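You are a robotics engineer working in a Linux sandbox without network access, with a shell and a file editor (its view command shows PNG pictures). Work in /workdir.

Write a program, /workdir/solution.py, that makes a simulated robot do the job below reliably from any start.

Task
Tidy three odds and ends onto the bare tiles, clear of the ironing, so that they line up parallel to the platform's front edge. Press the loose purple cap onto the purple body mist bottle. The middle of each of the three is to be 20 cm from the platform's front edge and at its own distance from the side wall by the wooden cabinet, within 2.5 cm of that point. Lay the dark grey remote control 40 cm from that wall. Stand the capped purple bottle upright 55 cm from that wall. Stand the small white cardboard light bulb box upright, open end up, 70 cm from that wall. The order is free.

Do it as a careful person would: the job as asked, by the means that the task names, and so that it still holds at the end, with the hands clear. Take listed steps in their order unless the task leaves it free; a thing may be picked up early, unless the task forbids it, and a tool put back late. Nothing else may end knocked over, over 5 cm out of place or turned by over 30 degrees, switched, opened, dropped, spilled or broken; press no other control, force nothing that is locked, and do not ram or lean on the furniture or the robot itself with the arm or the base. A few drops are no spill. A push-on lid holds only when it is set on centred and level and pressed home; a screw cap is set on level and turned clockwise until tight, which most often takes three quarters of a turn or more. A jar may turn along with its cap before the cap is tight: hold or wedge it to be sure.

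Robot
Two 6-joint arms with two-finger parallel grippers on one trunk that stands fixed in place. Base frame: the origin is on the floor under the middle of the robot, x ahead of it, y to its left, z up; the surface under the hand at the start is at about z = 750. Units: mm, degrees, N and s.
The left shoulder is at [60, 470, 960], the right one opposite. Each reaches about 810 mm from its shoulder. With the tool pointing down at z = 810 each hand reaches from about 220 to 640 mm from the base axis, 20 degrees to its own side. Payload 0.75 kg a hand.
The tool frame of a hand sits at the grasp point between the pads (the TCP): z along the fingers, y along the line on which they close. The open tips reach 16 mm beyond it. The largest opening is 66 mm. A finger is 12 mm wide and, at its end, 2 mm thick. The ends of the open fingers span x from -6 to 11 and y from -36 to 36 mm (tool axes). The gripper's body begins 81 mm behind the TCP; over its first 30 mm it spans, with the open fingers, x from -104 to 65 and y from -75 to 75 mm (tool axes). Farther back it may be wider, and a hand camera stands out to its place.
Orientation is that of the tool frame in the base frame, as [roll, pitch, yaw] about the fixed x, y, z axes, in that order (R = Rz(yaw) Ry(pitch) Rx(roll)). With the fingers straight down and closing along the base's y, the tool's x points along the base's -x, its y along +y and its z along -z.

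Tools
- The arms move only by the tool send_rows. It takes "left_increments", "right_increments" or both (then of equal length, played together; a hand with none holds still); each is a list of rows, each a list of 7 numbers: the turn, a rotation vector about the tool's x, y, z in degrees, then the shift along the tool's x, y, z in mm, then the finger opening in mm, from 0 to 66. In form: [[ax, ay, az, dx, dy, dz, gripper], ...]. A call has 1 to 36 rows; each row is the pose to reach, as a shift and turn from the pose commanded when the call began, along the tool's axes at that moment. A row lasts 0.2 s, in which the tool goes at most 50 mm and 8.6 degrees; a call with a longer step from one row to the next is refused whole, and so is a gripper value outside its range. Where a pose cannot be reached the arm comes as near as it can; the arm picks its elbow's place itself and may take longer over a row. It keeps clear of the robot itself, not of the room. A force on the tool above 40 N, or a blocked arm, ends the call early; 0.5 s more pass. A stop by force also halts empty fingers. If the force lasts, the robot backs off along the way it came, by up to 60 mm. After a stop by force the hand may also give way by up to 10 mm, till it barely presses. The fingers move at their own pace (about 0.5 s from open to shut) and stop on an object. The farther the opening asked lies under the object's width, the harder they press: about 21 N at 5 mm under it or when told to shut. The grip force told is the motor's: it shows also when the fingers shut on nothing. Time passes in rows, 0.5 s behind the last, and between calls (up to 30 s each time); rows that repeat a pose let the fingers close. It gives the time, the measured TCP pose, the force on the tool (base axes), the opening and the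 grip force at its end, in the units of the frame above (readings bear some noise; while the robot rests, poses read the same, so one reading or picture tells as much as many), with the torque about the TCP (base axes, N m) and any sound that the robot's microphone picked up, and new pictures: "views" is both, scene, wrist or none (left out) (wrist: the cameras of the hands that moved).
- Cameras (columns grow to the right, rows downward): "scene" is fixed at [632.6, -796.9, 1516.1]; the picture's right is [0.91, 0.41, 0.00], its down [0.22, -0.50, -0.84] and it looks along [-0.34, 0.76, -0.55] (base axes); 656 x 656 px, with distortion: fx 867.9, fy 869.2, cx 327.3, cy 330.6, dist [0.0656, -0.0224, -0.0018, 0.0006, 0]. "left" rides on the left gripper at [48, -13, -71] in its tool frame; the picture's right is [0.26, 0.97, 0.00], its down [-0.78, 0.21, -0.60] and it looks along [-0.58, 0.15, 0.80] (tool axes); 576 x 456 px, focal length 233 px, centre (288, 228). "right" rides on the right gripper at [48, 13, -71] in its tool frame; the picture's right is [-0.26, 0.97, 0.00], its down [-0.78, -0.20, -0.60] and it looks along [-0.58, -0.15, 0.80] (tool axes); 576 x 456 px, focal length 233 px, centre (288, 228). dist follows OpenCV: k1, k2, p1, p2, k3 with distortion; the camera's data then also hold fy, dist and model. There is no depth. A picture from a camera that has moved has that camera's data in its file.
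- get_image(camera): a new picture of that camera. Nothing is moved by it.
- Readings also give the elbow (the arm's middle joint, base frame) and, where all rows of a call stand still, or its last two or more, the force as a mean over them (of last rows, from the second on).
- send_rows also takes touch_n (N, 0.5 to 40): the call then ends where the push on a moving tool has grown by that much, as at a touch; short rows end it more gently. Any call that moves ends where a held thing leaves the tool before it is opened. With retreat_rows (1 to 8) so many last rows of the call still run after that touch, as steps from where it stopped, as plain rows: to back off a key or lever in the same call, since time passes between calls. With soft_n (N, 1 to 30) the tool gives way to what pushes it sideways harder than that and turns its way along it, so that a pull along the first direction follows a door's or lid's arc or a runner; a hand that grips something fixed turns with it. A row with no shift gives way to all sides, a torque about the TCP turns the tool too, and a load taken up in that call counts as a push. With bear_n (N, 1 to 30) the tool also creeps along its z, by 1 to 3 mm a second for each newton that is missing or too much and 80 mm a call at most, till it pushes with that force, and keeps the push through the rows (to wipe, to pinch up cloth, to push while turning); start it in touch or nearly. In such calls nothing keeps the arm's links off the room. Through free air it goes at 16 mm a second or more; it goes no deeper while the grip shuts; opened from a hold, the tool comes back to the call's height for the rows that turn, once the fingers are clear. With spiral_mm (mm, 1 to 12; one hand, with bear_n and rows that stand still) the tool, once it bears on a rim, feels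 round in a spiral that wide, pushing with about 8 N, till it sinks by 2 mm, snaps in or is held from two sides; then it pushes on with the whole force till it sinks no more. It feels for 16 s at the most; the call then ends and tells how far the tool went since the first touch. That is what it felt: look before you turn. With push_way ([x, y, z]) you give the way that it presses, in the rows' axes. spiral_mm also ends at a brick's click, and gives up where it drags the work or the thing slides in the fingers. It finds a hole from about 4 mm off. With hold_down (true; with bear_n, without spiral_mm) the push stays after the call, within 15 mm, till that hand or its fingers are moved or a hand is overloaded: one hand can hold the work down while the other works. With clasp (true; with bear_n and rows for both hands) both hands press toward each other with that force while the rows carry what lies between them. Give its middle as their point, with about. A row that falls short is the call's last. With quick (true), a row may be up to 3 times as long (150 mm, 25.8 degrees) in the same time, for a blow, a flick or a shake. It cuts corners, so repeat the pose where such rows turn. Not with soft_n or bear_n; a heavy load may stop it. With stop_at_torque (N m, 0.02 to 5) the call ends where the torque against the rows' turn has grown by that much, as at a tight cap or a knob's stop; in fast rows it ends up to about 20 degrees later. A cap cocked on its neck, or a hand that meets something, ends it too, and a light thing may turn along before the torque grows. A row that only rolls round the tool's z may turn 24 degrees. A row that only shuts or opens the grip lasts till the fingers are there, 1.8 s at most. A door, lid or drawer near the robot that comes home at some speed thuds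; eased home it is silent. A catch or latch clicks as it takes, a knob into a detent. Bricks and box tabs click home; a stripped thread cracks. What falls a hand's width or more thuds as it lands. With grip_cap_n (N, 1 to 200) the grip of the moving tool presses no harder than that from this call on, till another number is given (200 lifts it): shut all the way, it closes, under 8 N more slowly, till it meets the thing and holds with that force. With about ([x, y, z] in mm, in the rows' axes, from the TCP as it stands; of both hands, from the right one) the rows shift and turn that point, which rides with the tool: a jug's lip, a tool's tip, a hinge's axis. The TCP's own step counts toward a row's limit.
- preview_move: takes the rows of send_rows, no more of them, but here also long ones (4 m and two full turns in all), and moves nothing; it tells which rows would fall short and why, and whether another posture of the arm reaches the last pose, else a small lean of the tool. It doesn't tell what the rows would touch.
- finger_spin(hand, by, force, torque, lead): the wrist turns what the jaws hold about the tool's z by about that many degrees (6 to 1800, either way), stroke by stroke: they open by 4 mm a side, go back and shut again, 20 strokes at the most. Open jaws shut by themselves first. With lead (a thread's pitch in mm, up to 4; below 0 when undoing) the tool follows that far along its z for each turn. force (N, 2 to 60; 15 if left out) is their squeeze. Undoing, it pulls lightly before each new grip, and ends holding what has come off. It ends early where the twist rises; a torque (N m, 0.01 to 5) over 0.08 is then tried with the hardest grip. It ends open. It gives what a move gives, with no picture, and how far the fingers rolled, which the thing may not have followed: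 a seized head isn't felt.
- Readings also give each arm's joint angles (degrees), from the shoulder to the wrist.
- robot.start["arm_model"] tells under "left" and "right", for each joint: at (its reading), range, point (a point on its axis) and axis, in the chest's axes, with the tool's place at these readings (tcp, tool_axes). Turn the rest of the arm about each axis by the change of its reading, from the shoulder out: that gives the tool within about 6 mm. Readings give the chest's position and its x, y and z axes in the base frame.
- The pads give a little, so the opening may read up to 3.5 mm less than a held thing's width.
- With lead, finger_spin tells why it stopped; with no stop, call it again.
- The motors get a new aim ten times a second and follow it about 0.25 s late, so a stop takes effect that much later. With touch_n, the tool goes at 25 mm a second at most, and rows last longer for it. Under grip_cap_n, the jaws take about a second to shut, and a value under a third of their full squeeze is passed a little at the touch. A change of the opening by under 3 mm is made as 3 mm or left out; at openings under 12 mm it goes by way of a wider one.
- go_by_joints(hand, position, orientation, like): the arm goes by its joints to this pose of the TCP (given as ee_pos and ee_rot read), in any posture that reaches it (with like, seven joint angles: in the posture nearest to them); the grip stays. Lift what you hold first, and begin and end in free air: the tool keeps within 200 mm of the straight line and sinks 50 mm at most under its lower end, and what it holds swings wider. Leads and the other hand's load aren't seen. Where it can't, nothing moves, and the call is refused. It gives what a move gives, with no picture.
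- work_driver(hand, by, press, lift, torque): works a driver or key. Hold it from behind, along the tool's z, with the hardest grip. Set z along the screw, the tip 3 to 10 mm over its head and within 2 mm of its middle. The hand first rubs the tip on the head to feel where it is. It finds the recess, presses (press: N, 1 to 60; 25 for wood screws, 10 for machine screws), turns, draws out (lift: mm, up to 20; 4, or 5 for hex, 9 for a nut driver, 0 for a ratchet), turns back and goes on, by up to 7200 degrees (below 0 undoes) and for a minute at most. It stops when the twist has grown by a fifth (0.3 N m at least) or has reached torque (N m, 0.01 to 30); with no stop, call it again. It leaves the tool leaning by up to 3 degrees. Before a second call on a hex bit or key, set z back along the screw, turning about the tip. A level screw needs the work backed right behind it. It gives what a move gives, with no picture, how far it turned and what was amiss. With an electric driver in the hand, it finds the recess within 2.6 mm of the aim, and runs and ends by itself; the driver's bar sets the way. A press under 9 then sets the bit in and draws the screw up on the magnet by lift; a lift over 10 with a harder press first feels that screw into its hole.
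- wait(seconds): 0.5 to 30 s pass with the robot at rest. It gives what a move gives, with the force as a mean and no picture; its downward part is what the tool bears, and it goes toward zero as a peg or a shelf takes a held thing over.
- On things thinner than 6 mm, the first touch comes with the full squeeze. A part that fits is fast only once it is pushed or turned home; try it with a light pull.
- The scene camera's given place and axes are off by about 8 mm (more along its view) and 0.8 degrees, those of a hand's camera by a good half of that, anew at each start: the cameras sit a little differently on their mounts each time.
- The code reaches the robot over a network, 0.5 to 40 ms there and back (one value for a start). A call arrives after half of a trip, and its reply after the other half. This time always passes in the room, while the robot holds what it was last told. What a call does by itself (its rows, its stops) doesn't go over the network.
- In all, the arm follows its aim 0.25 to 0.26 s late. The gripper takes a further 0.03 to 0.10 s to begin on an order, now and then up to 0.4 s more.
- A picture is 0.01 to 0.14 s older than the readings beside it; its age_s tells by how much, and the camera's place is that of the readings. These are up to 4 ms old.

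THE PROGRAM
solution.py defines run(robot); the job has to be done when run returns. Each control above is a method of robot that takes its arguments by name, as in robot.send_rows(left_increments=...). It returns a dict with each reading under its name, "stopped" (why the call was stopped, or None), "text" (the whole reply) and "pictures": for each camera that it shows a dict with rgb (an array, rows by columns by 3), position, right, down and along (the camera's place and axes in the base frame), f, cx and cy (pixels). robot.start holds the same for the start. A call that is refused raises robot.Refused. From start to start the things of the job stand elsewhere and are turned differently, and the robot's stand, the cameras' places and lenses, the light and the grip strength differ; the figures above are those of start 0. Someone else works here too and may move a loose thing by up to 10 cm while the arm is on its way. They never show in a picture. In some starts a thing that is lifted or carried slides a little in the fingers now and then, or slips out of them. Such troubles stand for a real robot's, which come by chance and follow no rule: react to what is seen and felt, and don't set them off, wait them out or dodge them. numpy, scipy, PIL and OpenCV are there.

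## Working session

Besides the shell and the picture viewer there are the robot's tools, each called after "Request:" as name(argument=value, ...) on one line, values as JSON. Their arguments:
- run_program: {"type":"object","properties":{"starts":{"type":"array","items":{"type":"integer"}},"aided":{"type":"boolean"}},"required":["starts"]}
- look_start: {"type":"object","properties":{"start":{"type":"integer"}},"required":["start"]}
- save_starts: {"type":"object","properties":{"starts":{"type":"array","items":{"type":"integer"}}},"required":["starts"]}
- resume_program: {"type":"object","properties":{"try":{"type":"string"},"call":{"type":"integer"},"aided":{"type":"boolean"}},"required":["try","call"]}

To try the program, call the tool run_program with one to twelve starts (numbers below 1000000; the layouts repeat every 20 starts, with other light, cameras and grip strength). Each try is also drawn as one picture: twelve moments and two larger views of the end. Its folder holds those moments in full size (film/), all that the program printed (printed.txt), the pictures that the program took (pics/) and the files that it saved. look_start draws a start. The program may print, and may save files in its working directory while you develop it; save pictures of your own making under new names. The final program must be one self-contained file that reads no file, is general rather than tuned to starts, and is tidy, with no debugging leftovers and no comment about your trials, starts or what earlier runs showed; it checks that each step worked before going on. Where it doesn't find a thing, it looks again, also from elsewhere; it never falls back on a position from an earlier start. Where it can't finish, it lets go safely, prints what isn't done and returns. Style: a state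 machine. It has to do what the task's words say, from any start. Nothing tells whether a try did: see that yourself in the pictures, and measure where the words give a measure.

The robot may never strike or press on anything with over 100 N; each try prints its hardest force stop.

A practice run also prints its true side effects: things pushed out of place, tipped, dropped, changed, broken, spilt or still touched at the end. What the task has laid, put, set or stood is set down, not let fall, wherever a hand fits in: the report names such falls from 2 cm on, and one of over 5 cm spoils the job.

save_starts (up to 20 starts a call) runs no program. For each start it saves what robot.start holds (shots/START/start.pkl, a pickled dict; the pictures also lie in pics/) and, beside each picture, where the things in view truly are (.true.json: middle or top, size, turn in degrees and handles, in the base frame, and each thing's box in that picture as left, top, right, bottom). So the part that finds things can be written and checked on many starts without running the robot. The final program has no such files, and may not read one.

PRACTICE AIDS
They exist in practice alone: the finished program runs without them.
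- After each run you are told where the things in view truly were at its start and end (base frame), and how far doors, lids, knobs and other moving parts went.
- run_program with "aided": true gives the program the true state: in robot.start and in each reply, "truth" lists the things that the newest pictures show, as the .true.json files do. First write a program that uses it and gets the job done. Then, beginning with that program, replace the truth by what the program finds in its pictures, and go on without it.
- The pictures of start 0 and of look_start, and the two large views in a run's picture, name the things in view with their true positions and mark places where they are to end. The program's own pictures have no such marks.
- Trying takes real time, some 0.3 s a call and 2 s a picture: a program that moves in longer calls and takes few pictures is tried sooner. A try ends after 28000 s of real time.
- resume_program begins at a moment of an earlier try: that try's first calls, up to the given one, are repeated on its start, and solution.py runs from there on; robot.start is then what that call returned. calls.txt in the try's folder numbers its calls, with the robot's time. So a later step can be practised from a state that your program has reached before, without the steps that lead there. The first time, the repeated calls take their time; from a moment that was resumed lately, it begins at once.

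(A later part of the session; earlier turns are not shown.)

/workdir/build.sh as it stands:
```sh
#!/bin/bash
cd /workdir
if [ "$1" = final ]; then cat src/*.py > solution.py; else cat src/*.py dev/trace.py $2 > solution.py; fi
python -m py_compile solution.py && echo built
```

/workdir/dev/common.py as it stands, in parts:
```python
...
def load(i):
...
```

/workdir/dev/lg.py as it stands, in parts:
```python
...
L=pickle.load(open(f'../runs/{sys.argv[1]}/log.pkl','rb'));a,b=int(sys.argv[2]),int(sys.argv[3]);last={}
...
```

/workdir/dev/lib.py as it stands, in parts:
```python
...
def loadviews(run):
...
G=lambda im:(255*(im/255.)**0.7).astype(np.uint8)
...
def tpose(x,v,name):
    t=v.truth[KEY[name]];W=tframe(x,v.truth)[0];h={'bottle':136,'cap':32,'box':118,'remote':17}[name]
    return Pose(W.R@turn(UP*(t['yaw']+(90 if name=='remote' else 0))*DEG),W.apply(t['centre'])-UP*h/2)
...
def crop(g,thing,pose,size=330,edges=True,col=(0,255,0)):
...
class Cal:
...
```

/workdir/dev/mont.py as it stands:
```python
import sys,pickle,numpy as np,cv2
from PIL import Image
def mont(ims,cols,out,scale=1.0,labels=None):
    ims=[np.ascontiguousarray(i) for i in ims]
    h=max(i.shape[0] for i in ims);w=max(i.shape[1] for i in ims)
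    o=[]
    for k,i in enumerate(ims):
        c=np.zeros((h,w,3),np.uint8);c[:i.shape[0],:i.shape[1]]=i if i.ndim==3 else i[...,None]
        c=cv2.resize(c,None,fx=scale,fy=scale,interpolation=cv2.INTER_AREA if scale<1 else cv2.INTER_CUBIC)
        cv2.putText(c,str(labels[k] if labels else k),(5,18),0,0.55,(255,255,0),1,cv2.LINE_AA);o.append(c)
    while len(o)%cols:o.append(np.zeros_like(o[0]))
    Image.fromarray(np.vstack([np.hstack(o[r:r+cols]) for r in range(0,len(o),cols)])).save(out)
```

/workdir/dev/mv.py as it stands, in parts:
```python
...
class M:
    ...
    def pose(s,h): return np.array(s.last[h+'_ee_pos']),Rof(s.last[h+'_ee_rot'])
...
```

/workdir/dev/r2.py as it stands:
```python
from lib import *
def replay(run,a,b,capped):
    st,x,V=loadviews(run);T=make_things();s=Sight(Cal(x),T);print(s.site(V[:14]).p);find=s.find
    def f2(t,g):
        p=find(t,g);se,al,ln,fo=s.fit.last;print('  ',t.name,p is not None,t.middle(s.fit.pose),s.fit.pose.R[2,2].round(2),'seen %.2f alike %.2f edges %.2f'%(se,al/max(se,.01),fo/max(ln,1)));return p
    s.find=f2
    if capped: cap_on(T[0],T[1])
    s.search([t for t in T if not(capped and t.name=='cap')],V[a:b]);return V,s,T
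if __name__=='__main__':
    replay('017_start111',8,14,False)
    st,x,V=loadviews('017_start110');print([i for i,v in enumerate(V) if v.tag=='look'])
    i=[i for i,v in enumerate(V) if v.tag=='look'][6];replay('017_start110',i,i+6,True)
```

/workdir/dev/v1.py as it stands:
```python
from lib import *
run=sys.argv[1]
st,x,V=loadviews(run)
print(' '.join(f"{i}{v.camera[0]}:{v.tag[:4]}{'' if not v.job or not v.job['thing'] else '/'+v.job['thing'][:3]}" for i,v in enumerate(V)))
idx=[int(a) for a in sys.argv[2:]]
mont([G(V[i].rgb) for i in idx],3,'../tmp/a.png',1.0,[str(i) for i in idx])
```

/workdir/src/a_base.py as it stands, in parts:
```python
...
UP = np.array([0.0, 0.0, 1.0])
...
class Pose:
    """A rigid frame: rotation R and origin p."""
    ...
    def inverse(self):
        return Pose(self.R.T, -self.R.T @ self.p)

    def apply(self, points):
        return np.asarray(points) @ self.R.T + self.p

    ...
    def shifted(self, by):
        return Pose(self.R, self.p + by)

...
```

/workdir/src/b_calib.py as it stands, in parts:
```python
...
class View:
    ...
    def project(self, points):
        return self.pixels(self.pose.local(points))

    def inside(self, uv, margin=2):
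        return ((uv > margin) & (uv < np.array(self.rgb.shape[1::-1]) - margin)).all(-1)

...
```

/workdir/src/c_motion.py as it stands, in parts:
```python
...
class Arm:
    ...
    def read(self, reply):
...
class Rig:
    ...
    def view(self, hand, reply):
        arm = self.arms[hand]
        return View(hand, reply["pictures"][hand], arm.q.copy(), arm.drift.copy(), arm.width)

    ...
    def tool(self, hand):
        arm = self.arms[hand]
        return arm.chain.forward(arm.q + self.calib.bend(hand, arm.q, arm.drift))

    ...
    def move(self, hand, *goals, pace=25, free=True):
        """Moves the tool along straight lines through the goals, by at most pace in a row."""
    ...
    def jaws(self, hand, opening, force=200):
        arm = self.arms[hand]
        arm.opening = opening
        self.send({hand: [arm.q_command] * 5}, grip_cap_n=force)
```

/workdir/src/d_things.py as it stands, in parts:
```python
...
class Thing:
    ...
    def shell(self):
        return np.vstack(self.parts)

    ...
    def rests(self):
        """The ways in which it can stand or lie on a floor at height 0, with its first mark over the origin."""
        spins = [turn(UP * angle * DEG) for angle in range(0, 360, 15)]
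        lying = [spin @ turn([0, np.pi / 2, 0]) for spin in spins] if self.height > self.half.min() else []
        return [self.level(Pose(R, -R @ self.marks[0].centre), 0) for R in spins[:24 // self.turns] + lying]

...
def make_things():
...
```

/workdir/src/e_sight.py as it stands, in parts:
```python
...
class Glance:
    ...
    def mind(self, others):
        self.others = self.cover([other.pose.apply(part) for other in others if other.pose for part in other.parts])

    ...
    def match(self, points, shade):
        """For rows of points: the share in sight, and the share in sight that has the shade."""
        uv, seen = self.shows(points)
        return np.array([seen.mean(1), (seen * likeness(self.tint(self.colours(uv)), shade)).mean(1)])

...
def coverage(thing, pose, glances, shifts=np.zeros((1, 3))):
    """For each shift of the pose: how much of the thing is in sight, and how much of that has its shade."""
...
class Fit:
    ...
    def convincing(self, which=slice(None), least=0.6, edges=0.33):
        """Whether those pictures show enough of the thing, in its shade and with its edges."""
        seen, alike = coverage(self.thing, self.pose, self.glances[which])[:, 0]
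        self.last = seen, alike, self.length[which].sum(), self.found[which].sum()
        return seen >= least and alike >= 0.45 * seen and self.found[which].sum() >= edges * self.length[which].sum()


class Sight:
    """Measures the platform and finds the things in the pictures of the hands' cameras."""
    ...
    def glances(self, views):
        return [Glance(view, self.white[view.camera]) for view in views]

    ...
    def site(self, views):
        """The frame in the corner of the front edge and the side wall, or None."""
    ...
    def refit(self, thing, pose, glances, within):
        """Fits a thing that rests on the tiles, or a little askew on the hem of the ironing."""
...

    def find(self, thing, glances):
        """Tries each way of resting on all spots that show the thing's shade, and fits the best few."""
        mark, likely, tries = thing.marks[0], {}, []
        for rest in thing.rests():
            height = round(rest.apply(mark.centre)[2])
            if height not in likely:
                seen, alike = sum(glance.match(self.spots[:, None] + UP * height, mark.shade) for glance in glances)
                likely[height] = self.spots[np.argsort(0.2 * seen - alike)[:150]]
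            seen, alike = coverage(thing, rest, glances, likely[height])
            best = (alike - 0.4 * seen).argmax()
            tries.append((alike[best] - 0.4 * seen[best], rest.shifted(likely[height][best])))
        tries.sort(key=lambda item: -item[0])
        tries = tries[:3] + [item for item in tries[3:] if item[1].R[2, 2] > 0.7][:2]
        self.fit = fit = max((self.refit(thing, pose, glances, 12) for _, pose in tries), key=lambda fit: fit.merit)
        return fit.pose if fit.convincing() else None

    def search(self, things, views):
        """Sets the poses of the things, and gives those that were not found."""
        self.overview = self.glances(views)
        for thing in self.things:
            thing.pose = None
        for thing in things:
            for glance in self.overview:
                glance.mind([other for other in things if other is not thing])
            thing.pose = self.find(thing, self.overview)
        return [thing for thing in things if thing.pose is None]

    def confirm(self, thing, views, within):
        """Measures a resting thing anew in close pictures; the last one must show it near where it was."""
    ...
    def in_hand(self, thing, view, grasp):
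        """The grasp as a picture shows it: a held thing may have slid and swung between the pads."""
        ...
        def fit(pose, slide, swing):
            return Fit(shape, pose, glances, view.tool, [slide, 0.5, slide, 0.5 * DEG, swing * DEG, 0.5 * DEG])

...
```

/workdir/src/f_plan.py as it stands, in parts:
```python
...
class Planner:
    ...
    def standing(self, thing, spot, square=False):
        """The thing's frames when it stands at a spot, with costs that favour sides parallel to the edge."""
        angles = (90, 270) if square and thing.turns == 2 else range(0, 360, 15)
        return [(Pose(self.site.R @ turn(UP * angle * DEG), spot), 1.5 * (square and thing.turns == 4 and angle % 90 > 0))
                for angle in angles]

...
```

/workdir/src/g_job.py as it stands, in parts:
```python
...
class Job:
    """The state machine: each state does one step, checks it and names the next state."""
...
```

View /workdir/tmp/a.png

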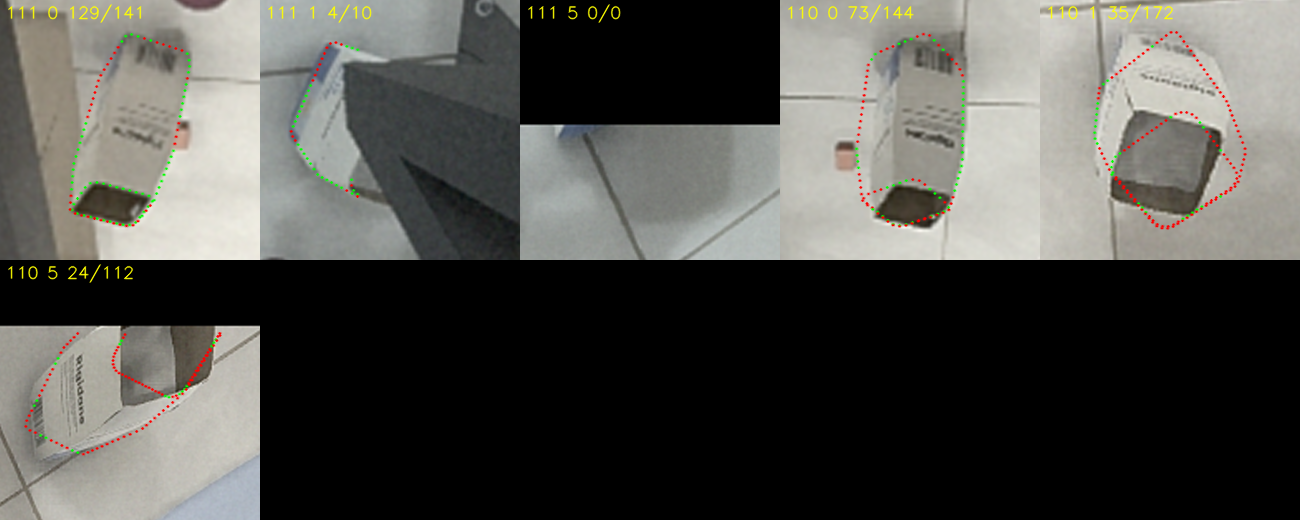

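```bash
cd /workdir; python - <<'E'
import re
p='src/e_sight.py';s=open(p).read()
a=s.index('    def find(self, thing, glances):');b=s.index('    def search(self')
s=s[:a]+'''    def guesses(self, thing, glances, spots):
        """For each way of resting, the pose that best covers the thing's shade; the likeliest come first."""
        mark, likely, tries = thing.marks[0], {}, []
        for rest in thing.rests():
            height = round(rest.apply(mark.centre)[2])
            if height not in likely:
                seen, alike = sum(glance.match(spots[:, None] + UP * height, mark.shade) for glance in glances)
                likely[height] = spots[np.argsort(0.2 * seen - alike)[:150]]
            seen, alike = coverage(thing, rest, glances, likely[height])
            best = (alike - 0.4 * seen).argmax()
            tries.append((alike[best] - 0.4 * seen[best], rest.shifted(likely[height][best])))
        return [pose for _, pose in sorted(tries, key=lambda item: -item[0])]

    def find(self, thing, glances):
        """Fits the best guesses, and goes on to other spots while none of them convinces."""
        spots = self.spots
        for _ in range(3):
            poses = self.guesses(thing, glances, spots)
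            poses = poses[:3] + [pose for pose in poses[3:] if pose.R[2, 2] > 0.7][:6 if thing.turns == 4 else 2]
            fits = [self.refit(thing, pose, glances, 12) for pose in poses]
            self.fit = max(fits, key=lambda fit: fit.merit)
            fits = [fit for fit in fits if fit.convincing()]
            if fits:
                self.fit = max(fits, key=lambda fit: fit.merit)
                return self.fit.pose
            tried = [pose.apply(thing.marks[0].centre)[:2] for pose in poses]
            spots = spots[cKDTree(tried).query(spots[:, :2])[0] > 45]
        return None

'''+s[b:]
open(p,'w').write(s)
E
cd dev; export OMP_NUM_THREADS=1; time python r2.py; cat ../runs/017_start10[0-9]/printed.txt | grep -v MOVE | head -60
```

```text
[217.8 626.3 751.1]
   bottle True [397.1  -3.5 818.9] 1.0 seen 3.06 alike 0.88 edges 0.73
   cap True [ 321.7 -104.5  766.9] 1.0 seen 2.38 alike 0.96 edges 0.94
   box True [ 274.3 -235.5  810.8] 1.0 seen 1.73 alike 0.77 edges 0.77
   remote True [362.7 385.7 760.1] 1.0 seen 3.19 alike 0.87 edges 0.73
[22, 23, 24, 25, 26, 27, 38, 39, 40, 41, 42, 43, 44, 45, 46, 47, 48, 49, 50, 51, 52, 53, 62, 63, 64, 65, 66, 67, 76, 77, 78, 79, 80, 81]
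[209.7 629.4 751.6]
   bottle True [408.8  77.3 826.8] 1.0 seen 5.72 alike 0.88 edges 0.66
   box True [ 366.  -199.4  811.7] 1.0 seen 4.36 alike 0.76 edges 0.77
   remote True [342.3 357.2 759.6] 1.0 seen 3.00 alike 0.85 edges 0.75
   # 96 ['heard: snap']
approach: the remote is not where it was
All done.
cpu 61 pics 80
approach: the fingers met something on their way down to the bottle
   # 119 ['heard: snap']
All done.
cpu 60 pics 80
   # 95 ['heard: snap']
approach: the remote is not where it was
All done.
cpu 58 pics 79
   # 96 ['heard: snap']
All done.
cpu 52 pics 72
   # 95 ['heard: snap']
All done.
cpu 53 pics 73
grip: the bottle has slid in the fingers
   # 129 ['heard: snap']
approach: the remote is not where it was
All done.
cpu 73 pics 91
   # 98 ['heard: snap']
All done.
cpu 53 pics 71
   # 97 ['heard: snap']
All done.
cpu 52 pics 71
   # 104 ['heard: snap']
approach: the remote is not where it was
All done.
cpu 61 pics 79
   # 97 ['heard: snap']
All done.
cpu 52 pics 71
real	0m11.224s
user	0m10.843s
sys	0m0.349s
```

```bash
cd /workdir; sed -i 's/1.5 \* (square and thing.turns == 4/4 * (square and thing.turns == 4/' src/f_plan.py
cat > dev/drop.py <<'E'

# dev only: lets the cap go in mid carry, to practise the recovery
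_check=Job.check_hold
_n=[0]
def check_hold(self,most_slide=np.inf):
    if self.move.thing is self.cap and SPY.state=='carry':
        _n[0]+=1
        if _n[0]==1+int(abs(SPY.start['left_ee_pos'][0])*10)%2:
            print('DROP at',self.rig.tool(self.move.hand).p)
            self.rig.jaws(self.move.hand,46)
    return _check(self,most_slide)
Job.check_hold=check_hold
E
./build.sh dev dev/drop.py
```

```text
built
```

Request:
run_program(starts=[200,201,202,203,204,205], aided=true)

```text
start 200: the program ran to its end; ended at 405 s after 288 calls; force stops 0; side effects: none; picture: runs/018_start200/film.png
truly, at the start (base frame, mm): body mist bottle middle [432.0, 27.0, 818.0], turned 69.0 degrees; remote control middle [374.0, 424.0, 759.0], turned -70.0 degrees; tiled platform top [770.0, -70.0, 750.0], turned -90.0 degrees; light bulb box middle [262.0, -140.0, 809.0], turned 170.0 degrees; body mist cap middle [320.0, -50.0, 766.0], turned -90.0 degrees; pink eraser middle [300.0, -280.0, 755.0], turned -90.0 degrees
truly, at the end (base frame, mm): body mist bottle middle [410.0, 132.0, 818.0], turned 71.0 degrees; remote control middle [408.0, 284.0, 759.0], turned -180.0 degrees; light bulb box middle [409.0, -17.0, 809.0], turned 180.0 degrees; body mist cap middle [410.0, 132.0, 883.0], turned -117.0 degrees; pink eraser middle [300.0, -280.0, 755.0], turned -90.0 degrees
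MOVE 20 left bottle [434.  28.] az -45 t 15 -> [412. 133.] az -45 t 15 via 0
grip: the bottle has slid in the fingers
MOVE 57 left bottle [430.  32.] az -45 t 15 -> [412. 133.] az -45 t 15 via 0
MOVE 100 left cap [322. -50.] az -90 t 22 -> [411. 133.] az -45 t 22 via 0
DROP at [367.3  39.5 939.9]
   # 120 ['heard: thud']
carry: the cap is not in the fingers
MOVE 130 right cap [368.  41.] az 105 t 38 -> [412. 132.] az 60 t 38 via 0
   # 166 ['heard: snap']
MOVE 181 right box [ 265. -140.] az 79 t 8 -> [412. -17.] az 90 t 8 via 0
MOVE 232 left remote [376. 425.] az 20 t -0 -> [411. 283.] az -90 t 0 via 0
approach: the remote is not where it was
MOVE 250 left remote [334. 380.] az 19 t 0 -> [411. 283.] az -90 t 0 via 0
All done.
cpu 92 pics 103

start 201: the program ran to its end; ended at 210 s after 139 calls; force stops 0; side effects: none; picture: runs/018_start201/film.png
truly, at the start (base frame, mm): body mist bottle middle [480.0, 33.0, 819.0], turned -4.0 degrees; remote control middle [310.0, 486.0, 759.0], turned -70.0 degrees; tiled platform top [770.0, -70.0, 750.0], turned -90.0 degrees; light bulb box middle [285.0, -168.0, 809.0], turned -167.0 degrees; body mist cap middle [320.0, -50.0, 766.0], turned -90.0 degrees; pink eraser middle [300.0, -280.0, 755.0], turned -90.0 degrees
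truly, at the end (base frame, mm): body mist bottle middle [410.0, 132.0, 818.0], turned -4.0 degrees; remote control middle [310.0, 486.0, 759.0], turned -70.0 degrees; light bulb box middle [409.0, -17.0, 809.0], turned -180.0 degrees; body mist cap middle [372.0, 323.0, 771.0], turned 19.0 degrees; pink eraser middle [300.0, -280.0, 755.0], turned -90.0 degrees
MOVE 20 left bottle [475.  30.] az -45 t 18 -> [407. 130.] az -45 t 15 via 0
MOVE 62 left cap [317. -51.] az -90 t 22 -> [407. 130.] az -45 t 22 via 0
DROP at [315.2 -50.3 936.8]
   # 79 ['heard: thud']
carry: the cap is not in the fingers
MOVE 89 right box [ 281. -169.] az 103 t 16 -> [406. -20.] az 90 t 15 via 0
Not done: press the cap onto the bottle; put the remote in its place.
cpu 55 pics 52

start 202: the program ran to its end; ended at 331 s after 231 calls; force stops 0; side effects: none; picture: runs/018_start202/film.png
truly, at the start (base frame, mm): body mist bottle middle [495.0, -59.0, 818.0], turned 131.0 degrees; remote control middle [397.0, 292.0, 759.0], turned -70.0 degrees; tiled platform top [820.0, -120.0, 750.0], turned -90.0 degrees; light bulb box middle [365.0, -240.0, 809.0], turned 1.0 degrees; body mist cap middle [370.0, -100.0, 766.0], turned -90.0 degrees; pink eraser middle [350.0, -330.0, 755.0], turned -90.0 degrees
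truly, at the end (base frame, mm): body mist bottle middle [457.0, 81.0, 818.0], turned 131.0 degrees; remote control middle [459.0, 233.0, 759.0], turned 180.0 degrees; light bulb box middle [460.0, -69.0, 809.0], turned 0.0 degrees; pink eraser middle [350.0, -330.0, 755.0], turned -90.0 degrees; body mist cap middle [457.0, 81.0, 883.0], turned -74.0 degrees
MOVE 20 right bottle [491. -57.] az 60 t 30 -> [454.  82.] az 60 t 30 via 0
MOVE 60 left cap [365. -98.] az -60 t 30 -> [453.  82.] az -60 t 30 via 0
DROP at [366.4 -97.4 939.1]
   # 76 ['heard: thud']
carry: the cap is not in the fingers
MOVE 86 left cap [365. -96.] az -75 t 30 -> [454.  82.] az -60 t 30 via 0
   # 120 ['heard: snap']
MOVE 135 right box [ 360. -238.] az 0 t 7 -> [454. -68.] az 0 t 7 via 0
approach: the box is not where it was
MOVE 147 right box [ 432. -249.] az 7 t 15 -> [454. -68.] az 0 t 15 via 0
MOVE 193 left remote [393. 294.] az 20 t 7 -> [454. 232.] az -90 t 7 via 0
All done.
cpu 76 pics 89

start 203: the program ran to its end; ended at 328 s after 241 calls; force stops 0; side effects: none; picture: runs/018_start203/film.png
truly, at the start (base frame, mm): body mist bottle middle [480.0, 34.0, 819.0], turned -122.0 degrees; remote control middle [320.0, 485.0, 759.0], turned -70.0 degrees; tiled platform top [770.0, -70.0, 750.0], turned -90.0 degrees; light bulb box middle [366.0, -140.0, 809.0], turned 144.0 degrees; body mist cap middle [320.0, -50.0, 766.0], turned -90.0 degrees; pink eraser middle [300.0, -280.0, 755.0], turned -90.0 degrees
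truly, at the end (base frame, mm): body mist bottle middle [404.0, 138.0, 818.0], turned -122.0 degrees; remote control middle [411.0, 282.0, 759.0], turned 0.0 degrees; tiled platform top [770.0, -70.0, 750.0], turned -90.0 degrees; light bulb box middle [409.0, -16.0, 809.0], turned 180.0 degrees; body mist cap middle [404.0, 138.0, 883.0], turned -97.0 degrees; pink eraser middle [300.0, -280.0, 755.0], turned -90.0 degrees
MOVE 20 left bottle [482.  30.] az -45 t 18 -> [412. 129.] az -46 t 15 via 0
MOVE 61 left cap [322. -54.] az -45 t 22 -> [409. 133.] az -46 t 22 via 0
DROP at [365.1  39.2 937.2]
   # 80 ['heard: thud']
carry: the cap is not in the fingers
MOVE 90 left cap [365.  40.] az -30 t -0 -> [408. 134.] az -46 t 0 via 0
   # 142 ['heard: snap']
MOVE 157 right box [ 368. -143.] az 54 t 15 -> [411. -21.] az 89 t 15 via 0
MOVE 203 left remote [326. 482.] az 20 t -7 -> [414. 279.] az 89 t -7 via 0
All done.
cpu 71 pics 84

start 204: the program ran to its end; ended at 360 s after 254 calls; force stops 0; side effects: none; picture: runs/018_start204/film.png
truly, at the start (base frame, mm): body mist bottle middle [510.0, -113.0, 818.0], turned -108.0 degrees; remote control middle [342.0, 243.0, 759.0], turned -70.0 degrees; tiled platform top [820.0, -120.0, 750.0], turned -90.0 degrees; light bulb box middle [347.0, -225.0, 809.0], turned 59.0 degrees; body mist cap middle [370.0, -100.0, 766.0], turned -90.0 degrees; pink eraser middle [350.0, -330.0, 755.0], turned -90.0 degrees
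truly, at the end (base frame, mm): body mist bottle middle [458.0, 78.0, 818.0], turned -138.0 degrees; remote control middle [461.0, 230.0, 759.0], turned -180.0 degrees; light bulb box middle [459.0, -69.0, 809.0], turned 90.0 degrees; pink eraser middle [350.0, -330.0, 755.0], turned -90.0 degrees; body mist cap middle [458.0, 78.0, 883.0], turned -75.0 degrees
MOVE 20 right bottle [ 513. -115.] az 90 t 37 -> [462.  78.] az 60 t 38 via 0
MOVE 64 left cap [ 373. -101.] az -75 t 30 -> [462.  77.] az -60 t 30 via 0
DROP at [371.9 -94.4 936.1]
   # 82 ['heard: thud']
carry: the cap is not in the fingers
MOVE 92 left cap [371. -96.] az -75 t 30 -> [463.  77.] az -60 t 30 via 0
   # 129 ['heard: snap']
MOVE 144 right box [ 349. -225.] az 58 t 8 -> [462. -72.] az 90 t 7 via 0
MOVE 198 left remote [347. 242.] az 20 t 7 -> [463. 228.] az -90 t 7 via 0
approach: the remote is not where it was
MOVE 216 left remote [369. 194.] az 21 t 7 -> [463. 228.] az -90 t 7 via 1
All done.
cpu 79 pics 91

start 205: the program ran to its end; ended at 375 s after 261 calls; force stops 0; side effects: body mist/cap was dropped, not set down; picture: runs/018_start205/film.png
truly, at the start (base frame, mm): body mist bottle middle [319.0, 88.0, 818.0], turned -137.0 degrees; remote control middle [274.0, 343.0, 759.0], turned -70.0 degrees; tiled platform top [770.0, -20.0, 750.0], turned -90.0 degrees; light bulb box middle [408.0, -188.0, 809.0], turned -19.0 degrees; body mist cap middle [320.0, 0.0, 766.0], turned -90.0 degrees; pink eraser middle [300.0, -230.0, 755.0], turned -90.0 degrees
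truly, at the end (base frame, mm): body mist bottle middle [411.0, 183.0, 818.0], turned -122.0 degrees; remote control middle [410.0, 333.0, 759.0], turned 0.0 degrees; light bulb box middle [411.0, 34.0, 809.0], turned 0.0 degrees; body mist cap middle [411.0, 183.0, 883.0], turned -81.0 degrees; pink eraser middle [300.0, -230.0, 755.0], turned -90.0 degrees
MOVE 20 left bottle [314.  87.] az -60 t 15 -> [404. 183.] az -45 t 15 via 0
MOVE 62 left cap [316.  -1.] az -60 t 15 -> [406. 182.] az -45 t 15 via 0
DROP at [362.1  88.6 940.8]
   # 81 ['heard: thud']
carry: the cap is not in the fingers
MOVE 91 left cap [361.  90.] az -105 t -8 -> [406. 182.] az -45 t -7 via 0
press: the bottle is not where it was
   # 123 ['heard: thud']
MOVE 132 left cap [363.  86.] az -30 t 7 -> [407. 182.] az -30 t 7 via 0
   # 163 ['heard: snap']
MOVE 178 right box [ 404. -189.] az 72 t 15 -> [404.  33.] az 90 t 15 via 0
MOVE 223 left remote [269. 342.] az 20 t -15 -> [403. 333.] az 90 t -15 via 0
All done.
cpu 89 pics 99
```

```bash
cd /workdir/dev; export OMP_NUM_THREADS=1; cat lg.py; python lg.py 018_start205 104 126; python v1.py 018_start205 0
```

```text
import pickle,sys,numpy as np
np.set_printoptions(precision=1,suppress=True,linewidth=170)
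L=pickle.load(open(f'../runs/{sys.argv[1]}/log.pkl','rb'));a,b=int(sys.argv[2]),int(sys.argv[3]);last={}
for n,(k,kw,r,stt) in enumerate(L,1):
    s=''
    for t in r.get('truth',[]):
        nm=t['name'].split()[-1]
        if 'centre' in t and nm!='trousers':
            key=(tuple(t['centre']),t.get('yaw'),t.get('tilt'))
            if nm in last and last[nm]!=key: s+=f' {nm}{key}'
            last[nm]=key
    if a<=n<=b:
        if k=='send_rows':
            h='left' if 'left_increments' in kw else 'right'
            print(n,stt[:5],h[0],len(kw[h+'_increments']),np.array(r[h+'_ee_pos']),np.array(r[h+'_force']),r[h+'_grip_width'],(r['stopped'] or '')[:50],s)
        elif s: print(n,k,s)
105 grip l 4 [363.9  84.4 797.2] [ 3.2 -3.1 -9.1] 38.6   cap((365.0, 90.0, 792.0), -81.0, 0)
107 carry l 12 [363.9  86.9 937.6] [-0.2  0.6 -9.1] 38.6   cap((363.0, 91.0, 933.0), -81.0, 1)
109 carry l 10 [386.4 135.2 936.7] [ 15.9 -18.1   1.1] 38.6   cap((386.0, 138.0, 932.0), -51.0, 1)
111 carry l 10 [411.2 178.4 938.4] [ 15.6 -12.9   0.5] 38.6   cap((411.0, 181.0, 934.0), -21.0, 0)
113 get_image  cap((411.0, 181.0, 935.0), -21.0, 0)
114 press l 3 [411.7 181.  918.8] [ 3.  -2.1  6.4] 38.6   cap((412.0, 184.0, 915.0), -21.0, 1)
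115 press l 1 [410.7 179.7 917.7] [-15.1  12.9  -3.2] 40.6   cap((411.0, 182.0, 914.0), -20.0, 1)
118 put_b l 23 [364.1  86.7 931.3] [-11.3  16.2  -2.2] 41.2   cap((364.0, 91.0, 926.0), -80.0, 1)
119 put_b l 2 [363.9  86.  921.3] [-10.1  14.3  -2.4] 41.2   cap((364.0, 90.0, 916.0), -81.0, 1)
120 put_b l 2 [364.7  85.1 917.7] [ 1.  -2.3  6.5] 41.2   cap((365.0, 89.0, 913.0), -81.0, 1)
121 put_b l 1 [365.5  83.9 919.6] [-8.8 12.1 -5.3] 41.2   cap((365.0, 88.0, 915.0), -81.0, 1)
122 put_b l 1 [366.2  83.5 921. ] [-8.3 11.1 -4.9] 41.2   cap((366.0, 88.0, 916.0), -81.0, 1)
123 let_g l 5 [366.8  83.  921.9] [-3.6  5.7 -3.5] 66.0   cap((367.0, 87.0, 766.0), -81.0, 0)
124 look l 22 [ 385.5  298.8 1094.7] [14.1 -8.6  4.6] 66.0  
0l:star 1r:star 2l:surv 3r:surv 4l:surv 5r:surv 6l:surv 7r:surv 8l:surv 9r:surv 10l:surv 11r:surv 12l:surv 13r:surv 14l:appr/bot 15l:appr/bot 16l:appr/bot 17l:grip/bot 18l:grip/bot 19l:carr/bot 20l:set_/bot 21l:look 22r:look 23l:look 24r:look 25l:look 26r:look 27l:appr/cap 28l:appr/cap 29l:appr/cap 30l:grip/cap 31l:grip/cap 32l:carr/cap 33l:look 34r:look 35l:look 36r:look 37l:look 38r:look 39l:appr/cap 40l:appr/cap 41l:appr/cap 42l:grip/cap 43l:grip/cap 44l:carr/cap 45l:carr/cap 46l:carr/cap 47l:pres/cap 48l:pres/cap 49l:put_/cap 50l:look 51r:look 52l:look 53r:look 54l:look 55r:look 56l:appr/cap 57l:appr/cap 58l:appr/cap 59l:grip/cap 60l:grip/cap 61l:carr/cap 62l:carr/cap 63l:pres/cap 64l:pres/cap 65l:look 66r:look 67l:look 68r:look 69l:look 70r:look 71r:appr/box 72r:appr/box 73r:appr/box 74r:grip/box 75r:grip/box 76r:carr/box 77r:carr/box 78r:set_/box 79l:look 80r:look 81l:look 82r:look 83l:look 84r:look 85l:appr/rem 86l:appr/rem 87l:appr/rem 88l:grip/rem 89l:grip/rem 90l:carr/rem 91l:carr/rem 92l:set_/rem 93l:look 94r:look 95l:look 96r:look 97l:look 98r:look
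```

```bash
cd /workdir/dev; export OMP_NUM_THREADS=1; cat > r4.py <<'E'
from lib import *
run=sys.argv[1];idx=[int(a) for a in sys.argv[2:]]
st,x,V=loadviews(run);T=make_things();s=Sight(Cal(x),T);s.site(V[:14])
b,c=T[:2]
def setposes(v):
    for t in T:
        p=v.job['poses'][t.name];t.pose=p and Pose(*p)
ims=[]
for n in range(1,len(idx)+1):
    views=[V[i] for i in idx[:n]];v=views[-1];setposes(v)
    g=s.in_hand(c,v,Pose(*v.job['grasp']));c.pose=v.tool@g.inverse()
    print('before',b.pose.p,'truth',tpose(x,v,'bottle').p)
    try: s.confirm(b,views,15)
    except Setback as e: print(e)
    print(s.fit.pose.p,s.fit.last,s.fit.merit)
    gl=s.glances([v])[0];gl.mind([c]);im=G(v.rgb).copy();im[gl.others]//=2;ims+=[im,crop(gl,b,s.fit.pose,456)]
mont(ims,2,'../tmp/a.png',1.0)
E
python r4.py 018_start205 47 48
```

```text
before [406.4 182.3 749.9] truth [406.2 181.1 750.1]
[406.6 181.6 750.1] (np.float64(0.7796418825420119), np.float64(0.6277629055004391), np.float64(146.222767250915), np.float64(67.04566403016771)) 30.489972217438957
before [407.2 181.4 749.9] truth [406.2 181.1 750.1]
the bottle is not where it was
[421.6 174.8 750.2] (np.float64(0.14285714285714285), np.float64(0.1428571492433548), np.float64(66.9617260694549), np.float64(23.60144859243784)) 21.288636064867948
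```

View /workdir/tmp/a.png

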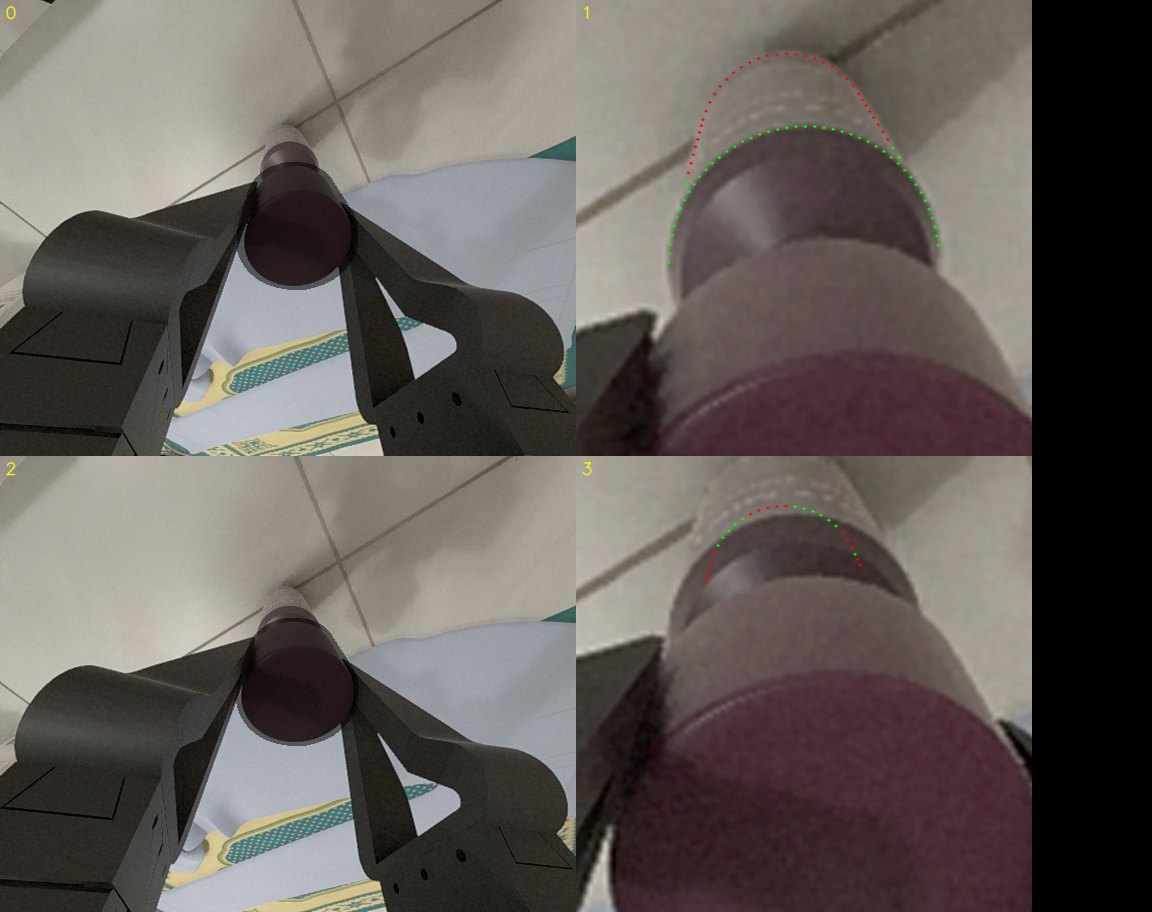

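```bash
cd /workdir/dev; export OMP_NUM_THREADS=1; python lg.py 018_start201 78 139 | grep cap; cat > r5.py <<'E'
from r2 import *
run='018_start201'
st,x,V=loadviews(run);L=[i for i,v in enumerate(V) if v.tag=='look'];print(L)
ims=[];lab=[]
for i in L[6::6]:
    V,s,T=replay(run,i,i+6,False);c=T[1];print(c.pose.R[:,2].round(2),V[i+5].truth['cap'])
    for k,g in enumerate(s.overview):
        g.mind([t for t in T if t is not c])
        uv=g.view.project(c.pose.apply(c.shell()))
        if g.view.inside(uv).any(): ims.append(crop(g,c,c.pose,220));lab.append(f'{i+k}')
mont(ims,5,'../tmp/a.png',1.0,lab)
E
python r5.py
```

```text
78 carry l 13 [318.  -49.8 934.3] [-2.1  1.2 -9.5] 38.9   cap((319.0, -47.0, 928.0), -90.0, 2)
79 carry l 5 [319.2 -50.4 937.2] [ 3.8 -5.5 -6.6] 45.9   cap((372.0, 323.0, 771.0), 19.0, 90)
[21, 22, 23, 24, 25, 26, 32, 33, 34, 35, 36, 37, 46, 47, 48, 49, 50, 51]
[211.1 680.4 749.6]
   bottle True [406.8 128.3 817.7] 1.0 seen 4.75 alike 0.85 edges 0.66
   cap True [371.  320.  770.8] -0.0 seen 2.95 alike 0.99 edges 0.93
   box True [ 280.  -168.5  809.5] 1.0 seen 2.38 alike 0.77 edges 0.88
   remote True [310.5 483.8 757.6] 1.0 seen 2.00 alike 0.89 edges 0.94
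[-0.3  0.9 -0. ] {'name': 'body mist cap', 'centre': [372.0, 323.0, 771.0], 'size': [43.0, 43.0, 32.0], 'yaw': 19.0, 'tilt': 90, 'foot_top_z': [742.0, 800.0]}
[211.1 680.4 749.6]
   bottle True [407.  127.7 817.3] 1.0 seen 4.55 alike 0.83 edges 0.63
   cap True [371.  319.9 770.7] 0.0 seen 3.13 alike 0.99 edges 0.92
   box True [405.6 -19.6 810.1] 1.0 seen 4.28 alike 0.78 edges 0.86
   remote True [310.4 483.7 757.5] 1.0 seen 2.00 alike 0.90 edges 0.95
[ 0.3 -0.9  0. ] {'name': 'body mist cap', 'centre': [372.0, 323.0, 771.0], 'size': [43.0, 43.0, 32.0], 'yaw': 19.0, 'tilt': 90, 'foot_top_z': [742.0, 800.0]}
```

View /workdir/tmp/a.png

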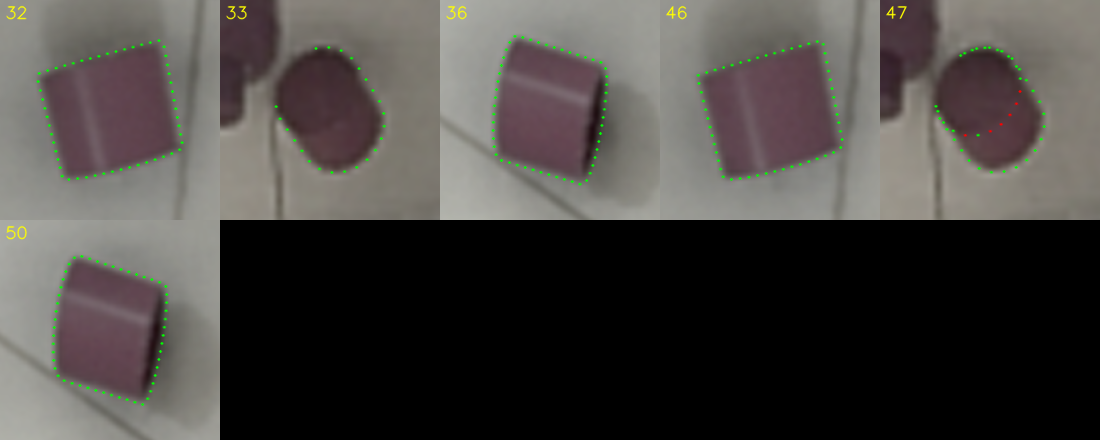

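```bash
cd /workdir/dev; cat > s1.py <<'E'
import pickle,glob,numpy as np,os
for d in sorted(glob.glob('../runs/01[4-9]*')+glob.glob('../runs/02*')):
    if not os.path.exists(d+'/log.pkl'): continue
    L=pickle.load(open(d+'/log.pkl','rb'));out=[];last={}
    for n,(k,kw,r,stt) in enumerate(L,1):
        if k!='send_rows': continue
        for h in('left','right'):
            rows=kw.get(h+'_increments')
            if not rows: continue
            o=rows[-1][6];w,f=r[h+'_grip_width'],r[h+'_grip_force']
            if o<60:
                if h in last and last[h][0]==o:
                    if abs(w-last[h][1])>0.8 or abs(f-last[h][2])>4: out.append(f'{n}{stt[:3]}(o{o:.0f} {last[h][1]}>{w} F{last[h][2]:.0f}>{f:.0f} t+{r["clock"]-last[h][3]:.0f})')
                    last[h]=(o,w,f,last[h][3])
                else: last[h]=(o,w,f,r['clock'])
            else: last.pop(h,None)
    if out: print(d[8:],' '.join(out))
E
python s1.py
```

```text
014_start0 89pre(o27 38.6>41.2 F21>21 t+13)
014_start2 87pre(o27 39.7>41.0 F17>21 t+13) 88pre(o27 41.0>42.0 F21>21 t+14)
015_start21 89pre(o27 38.9>41.1 F19>21 t+13) 194car(o28 43.3>29.2 F23>0 t+5)
015_start23 86pre(o27 39.4>40.6 F17>22 t+13) 87pre(o27 40.6>41.8 F22>22 t+14)
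015_start24 90pre(o27 39.2>41.4 F23>22 t+14)
015_start25 84pre(o27 38.9>40.6 F17>22 t+13) 168gri(o28 43.4>28.0 F25>0 t+2) 216car(o28 43.4>28.0 F25>0 t+5)
015_start26 90pre(o27 39.8>41.2 F16>21 t+13)
015_start27 87pre(o27 38.9>41.1 F22>22 t+13)
015_start28 87pre(o27 39.6>41.2 F16>21 t+13)
015_start29 87pre(o27 39.6>41.2 F18>22 t+14)
015_start30 91pre(o27 39.1>41.1 F17>21 t+14)
015_start31 89pre(o27 38.8>41.1 F19>21 t+14)
015_start33 87pre(o27 39.0>41.0 F17>20 t+13)
015_start34 94pre(o27 39.1>40.5 F18>23 t+14) 95pre(o27 40.5>41.6 F23>21 t+15)
016_start40 87pre(o27 39.0>41.3 F19>20 t+14)
016_start44 89pre(o27 39.8>40.6 F17>20 t+14) 91pre(o27 40.6>41.7 F20>23 t+15)
016_start46 39gri(o27 41.9>43.4 F22>0 t+2) 117pre(o27 39.4>41.9 F19>21 t+14)
016_start47 88pre(o27 39.6>41.5 F17>23 t+14)
017_start100 85pre(o27 39.0>40.8 F19>24 t+14)
017_start101 111pre(o27 39.2>41.0 F20>21 t+15)
017_start102 86pre(o27 39.3>41.2 F19>23 t+16)
017_start103 89pre(o27 39.2>41.6 F19>21 t+16)
017_start104 88pre(o27 38.9>41.3 F19>21 t+17)
017_start105 121pre(o27 39.8>41.0 F18>22 t+15)
017_start106 89pre(o27 39.8>42.0 F16>17 t+16)
017_start107 90pre(o27 38.7>41.0 F17>22 t+16)
017_start108 89pre(o27 40.2>41.7 F20>18 t+14)
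017_start109 87pre(o27 39.9>42.2 F18>22 t+15)
017_start110 91pre(o27 38.9>40.6 F17>22 t+14)
017_start111 95pre(o27 38.8>41.0 F18>21 t+17)
018_start200 156pre(o27 39.2>40.8 F16>20 t+16)
018_start202 111pre(o27 39.4>40.9 F20>21 t+16) 112pre(o27 40.9>42.0 F21>20 t+17)
018_start203 113pre(o27 39.1>41.7 F19>22 t+12)
018_start204 118pre(o27 39.6>42.0 F20>21 t+15)
018_start205 115pre(o27 38.6>40.6 F19>21 t+15) 154pre(o27 38.9>41.2 F18>20 t+13)
```

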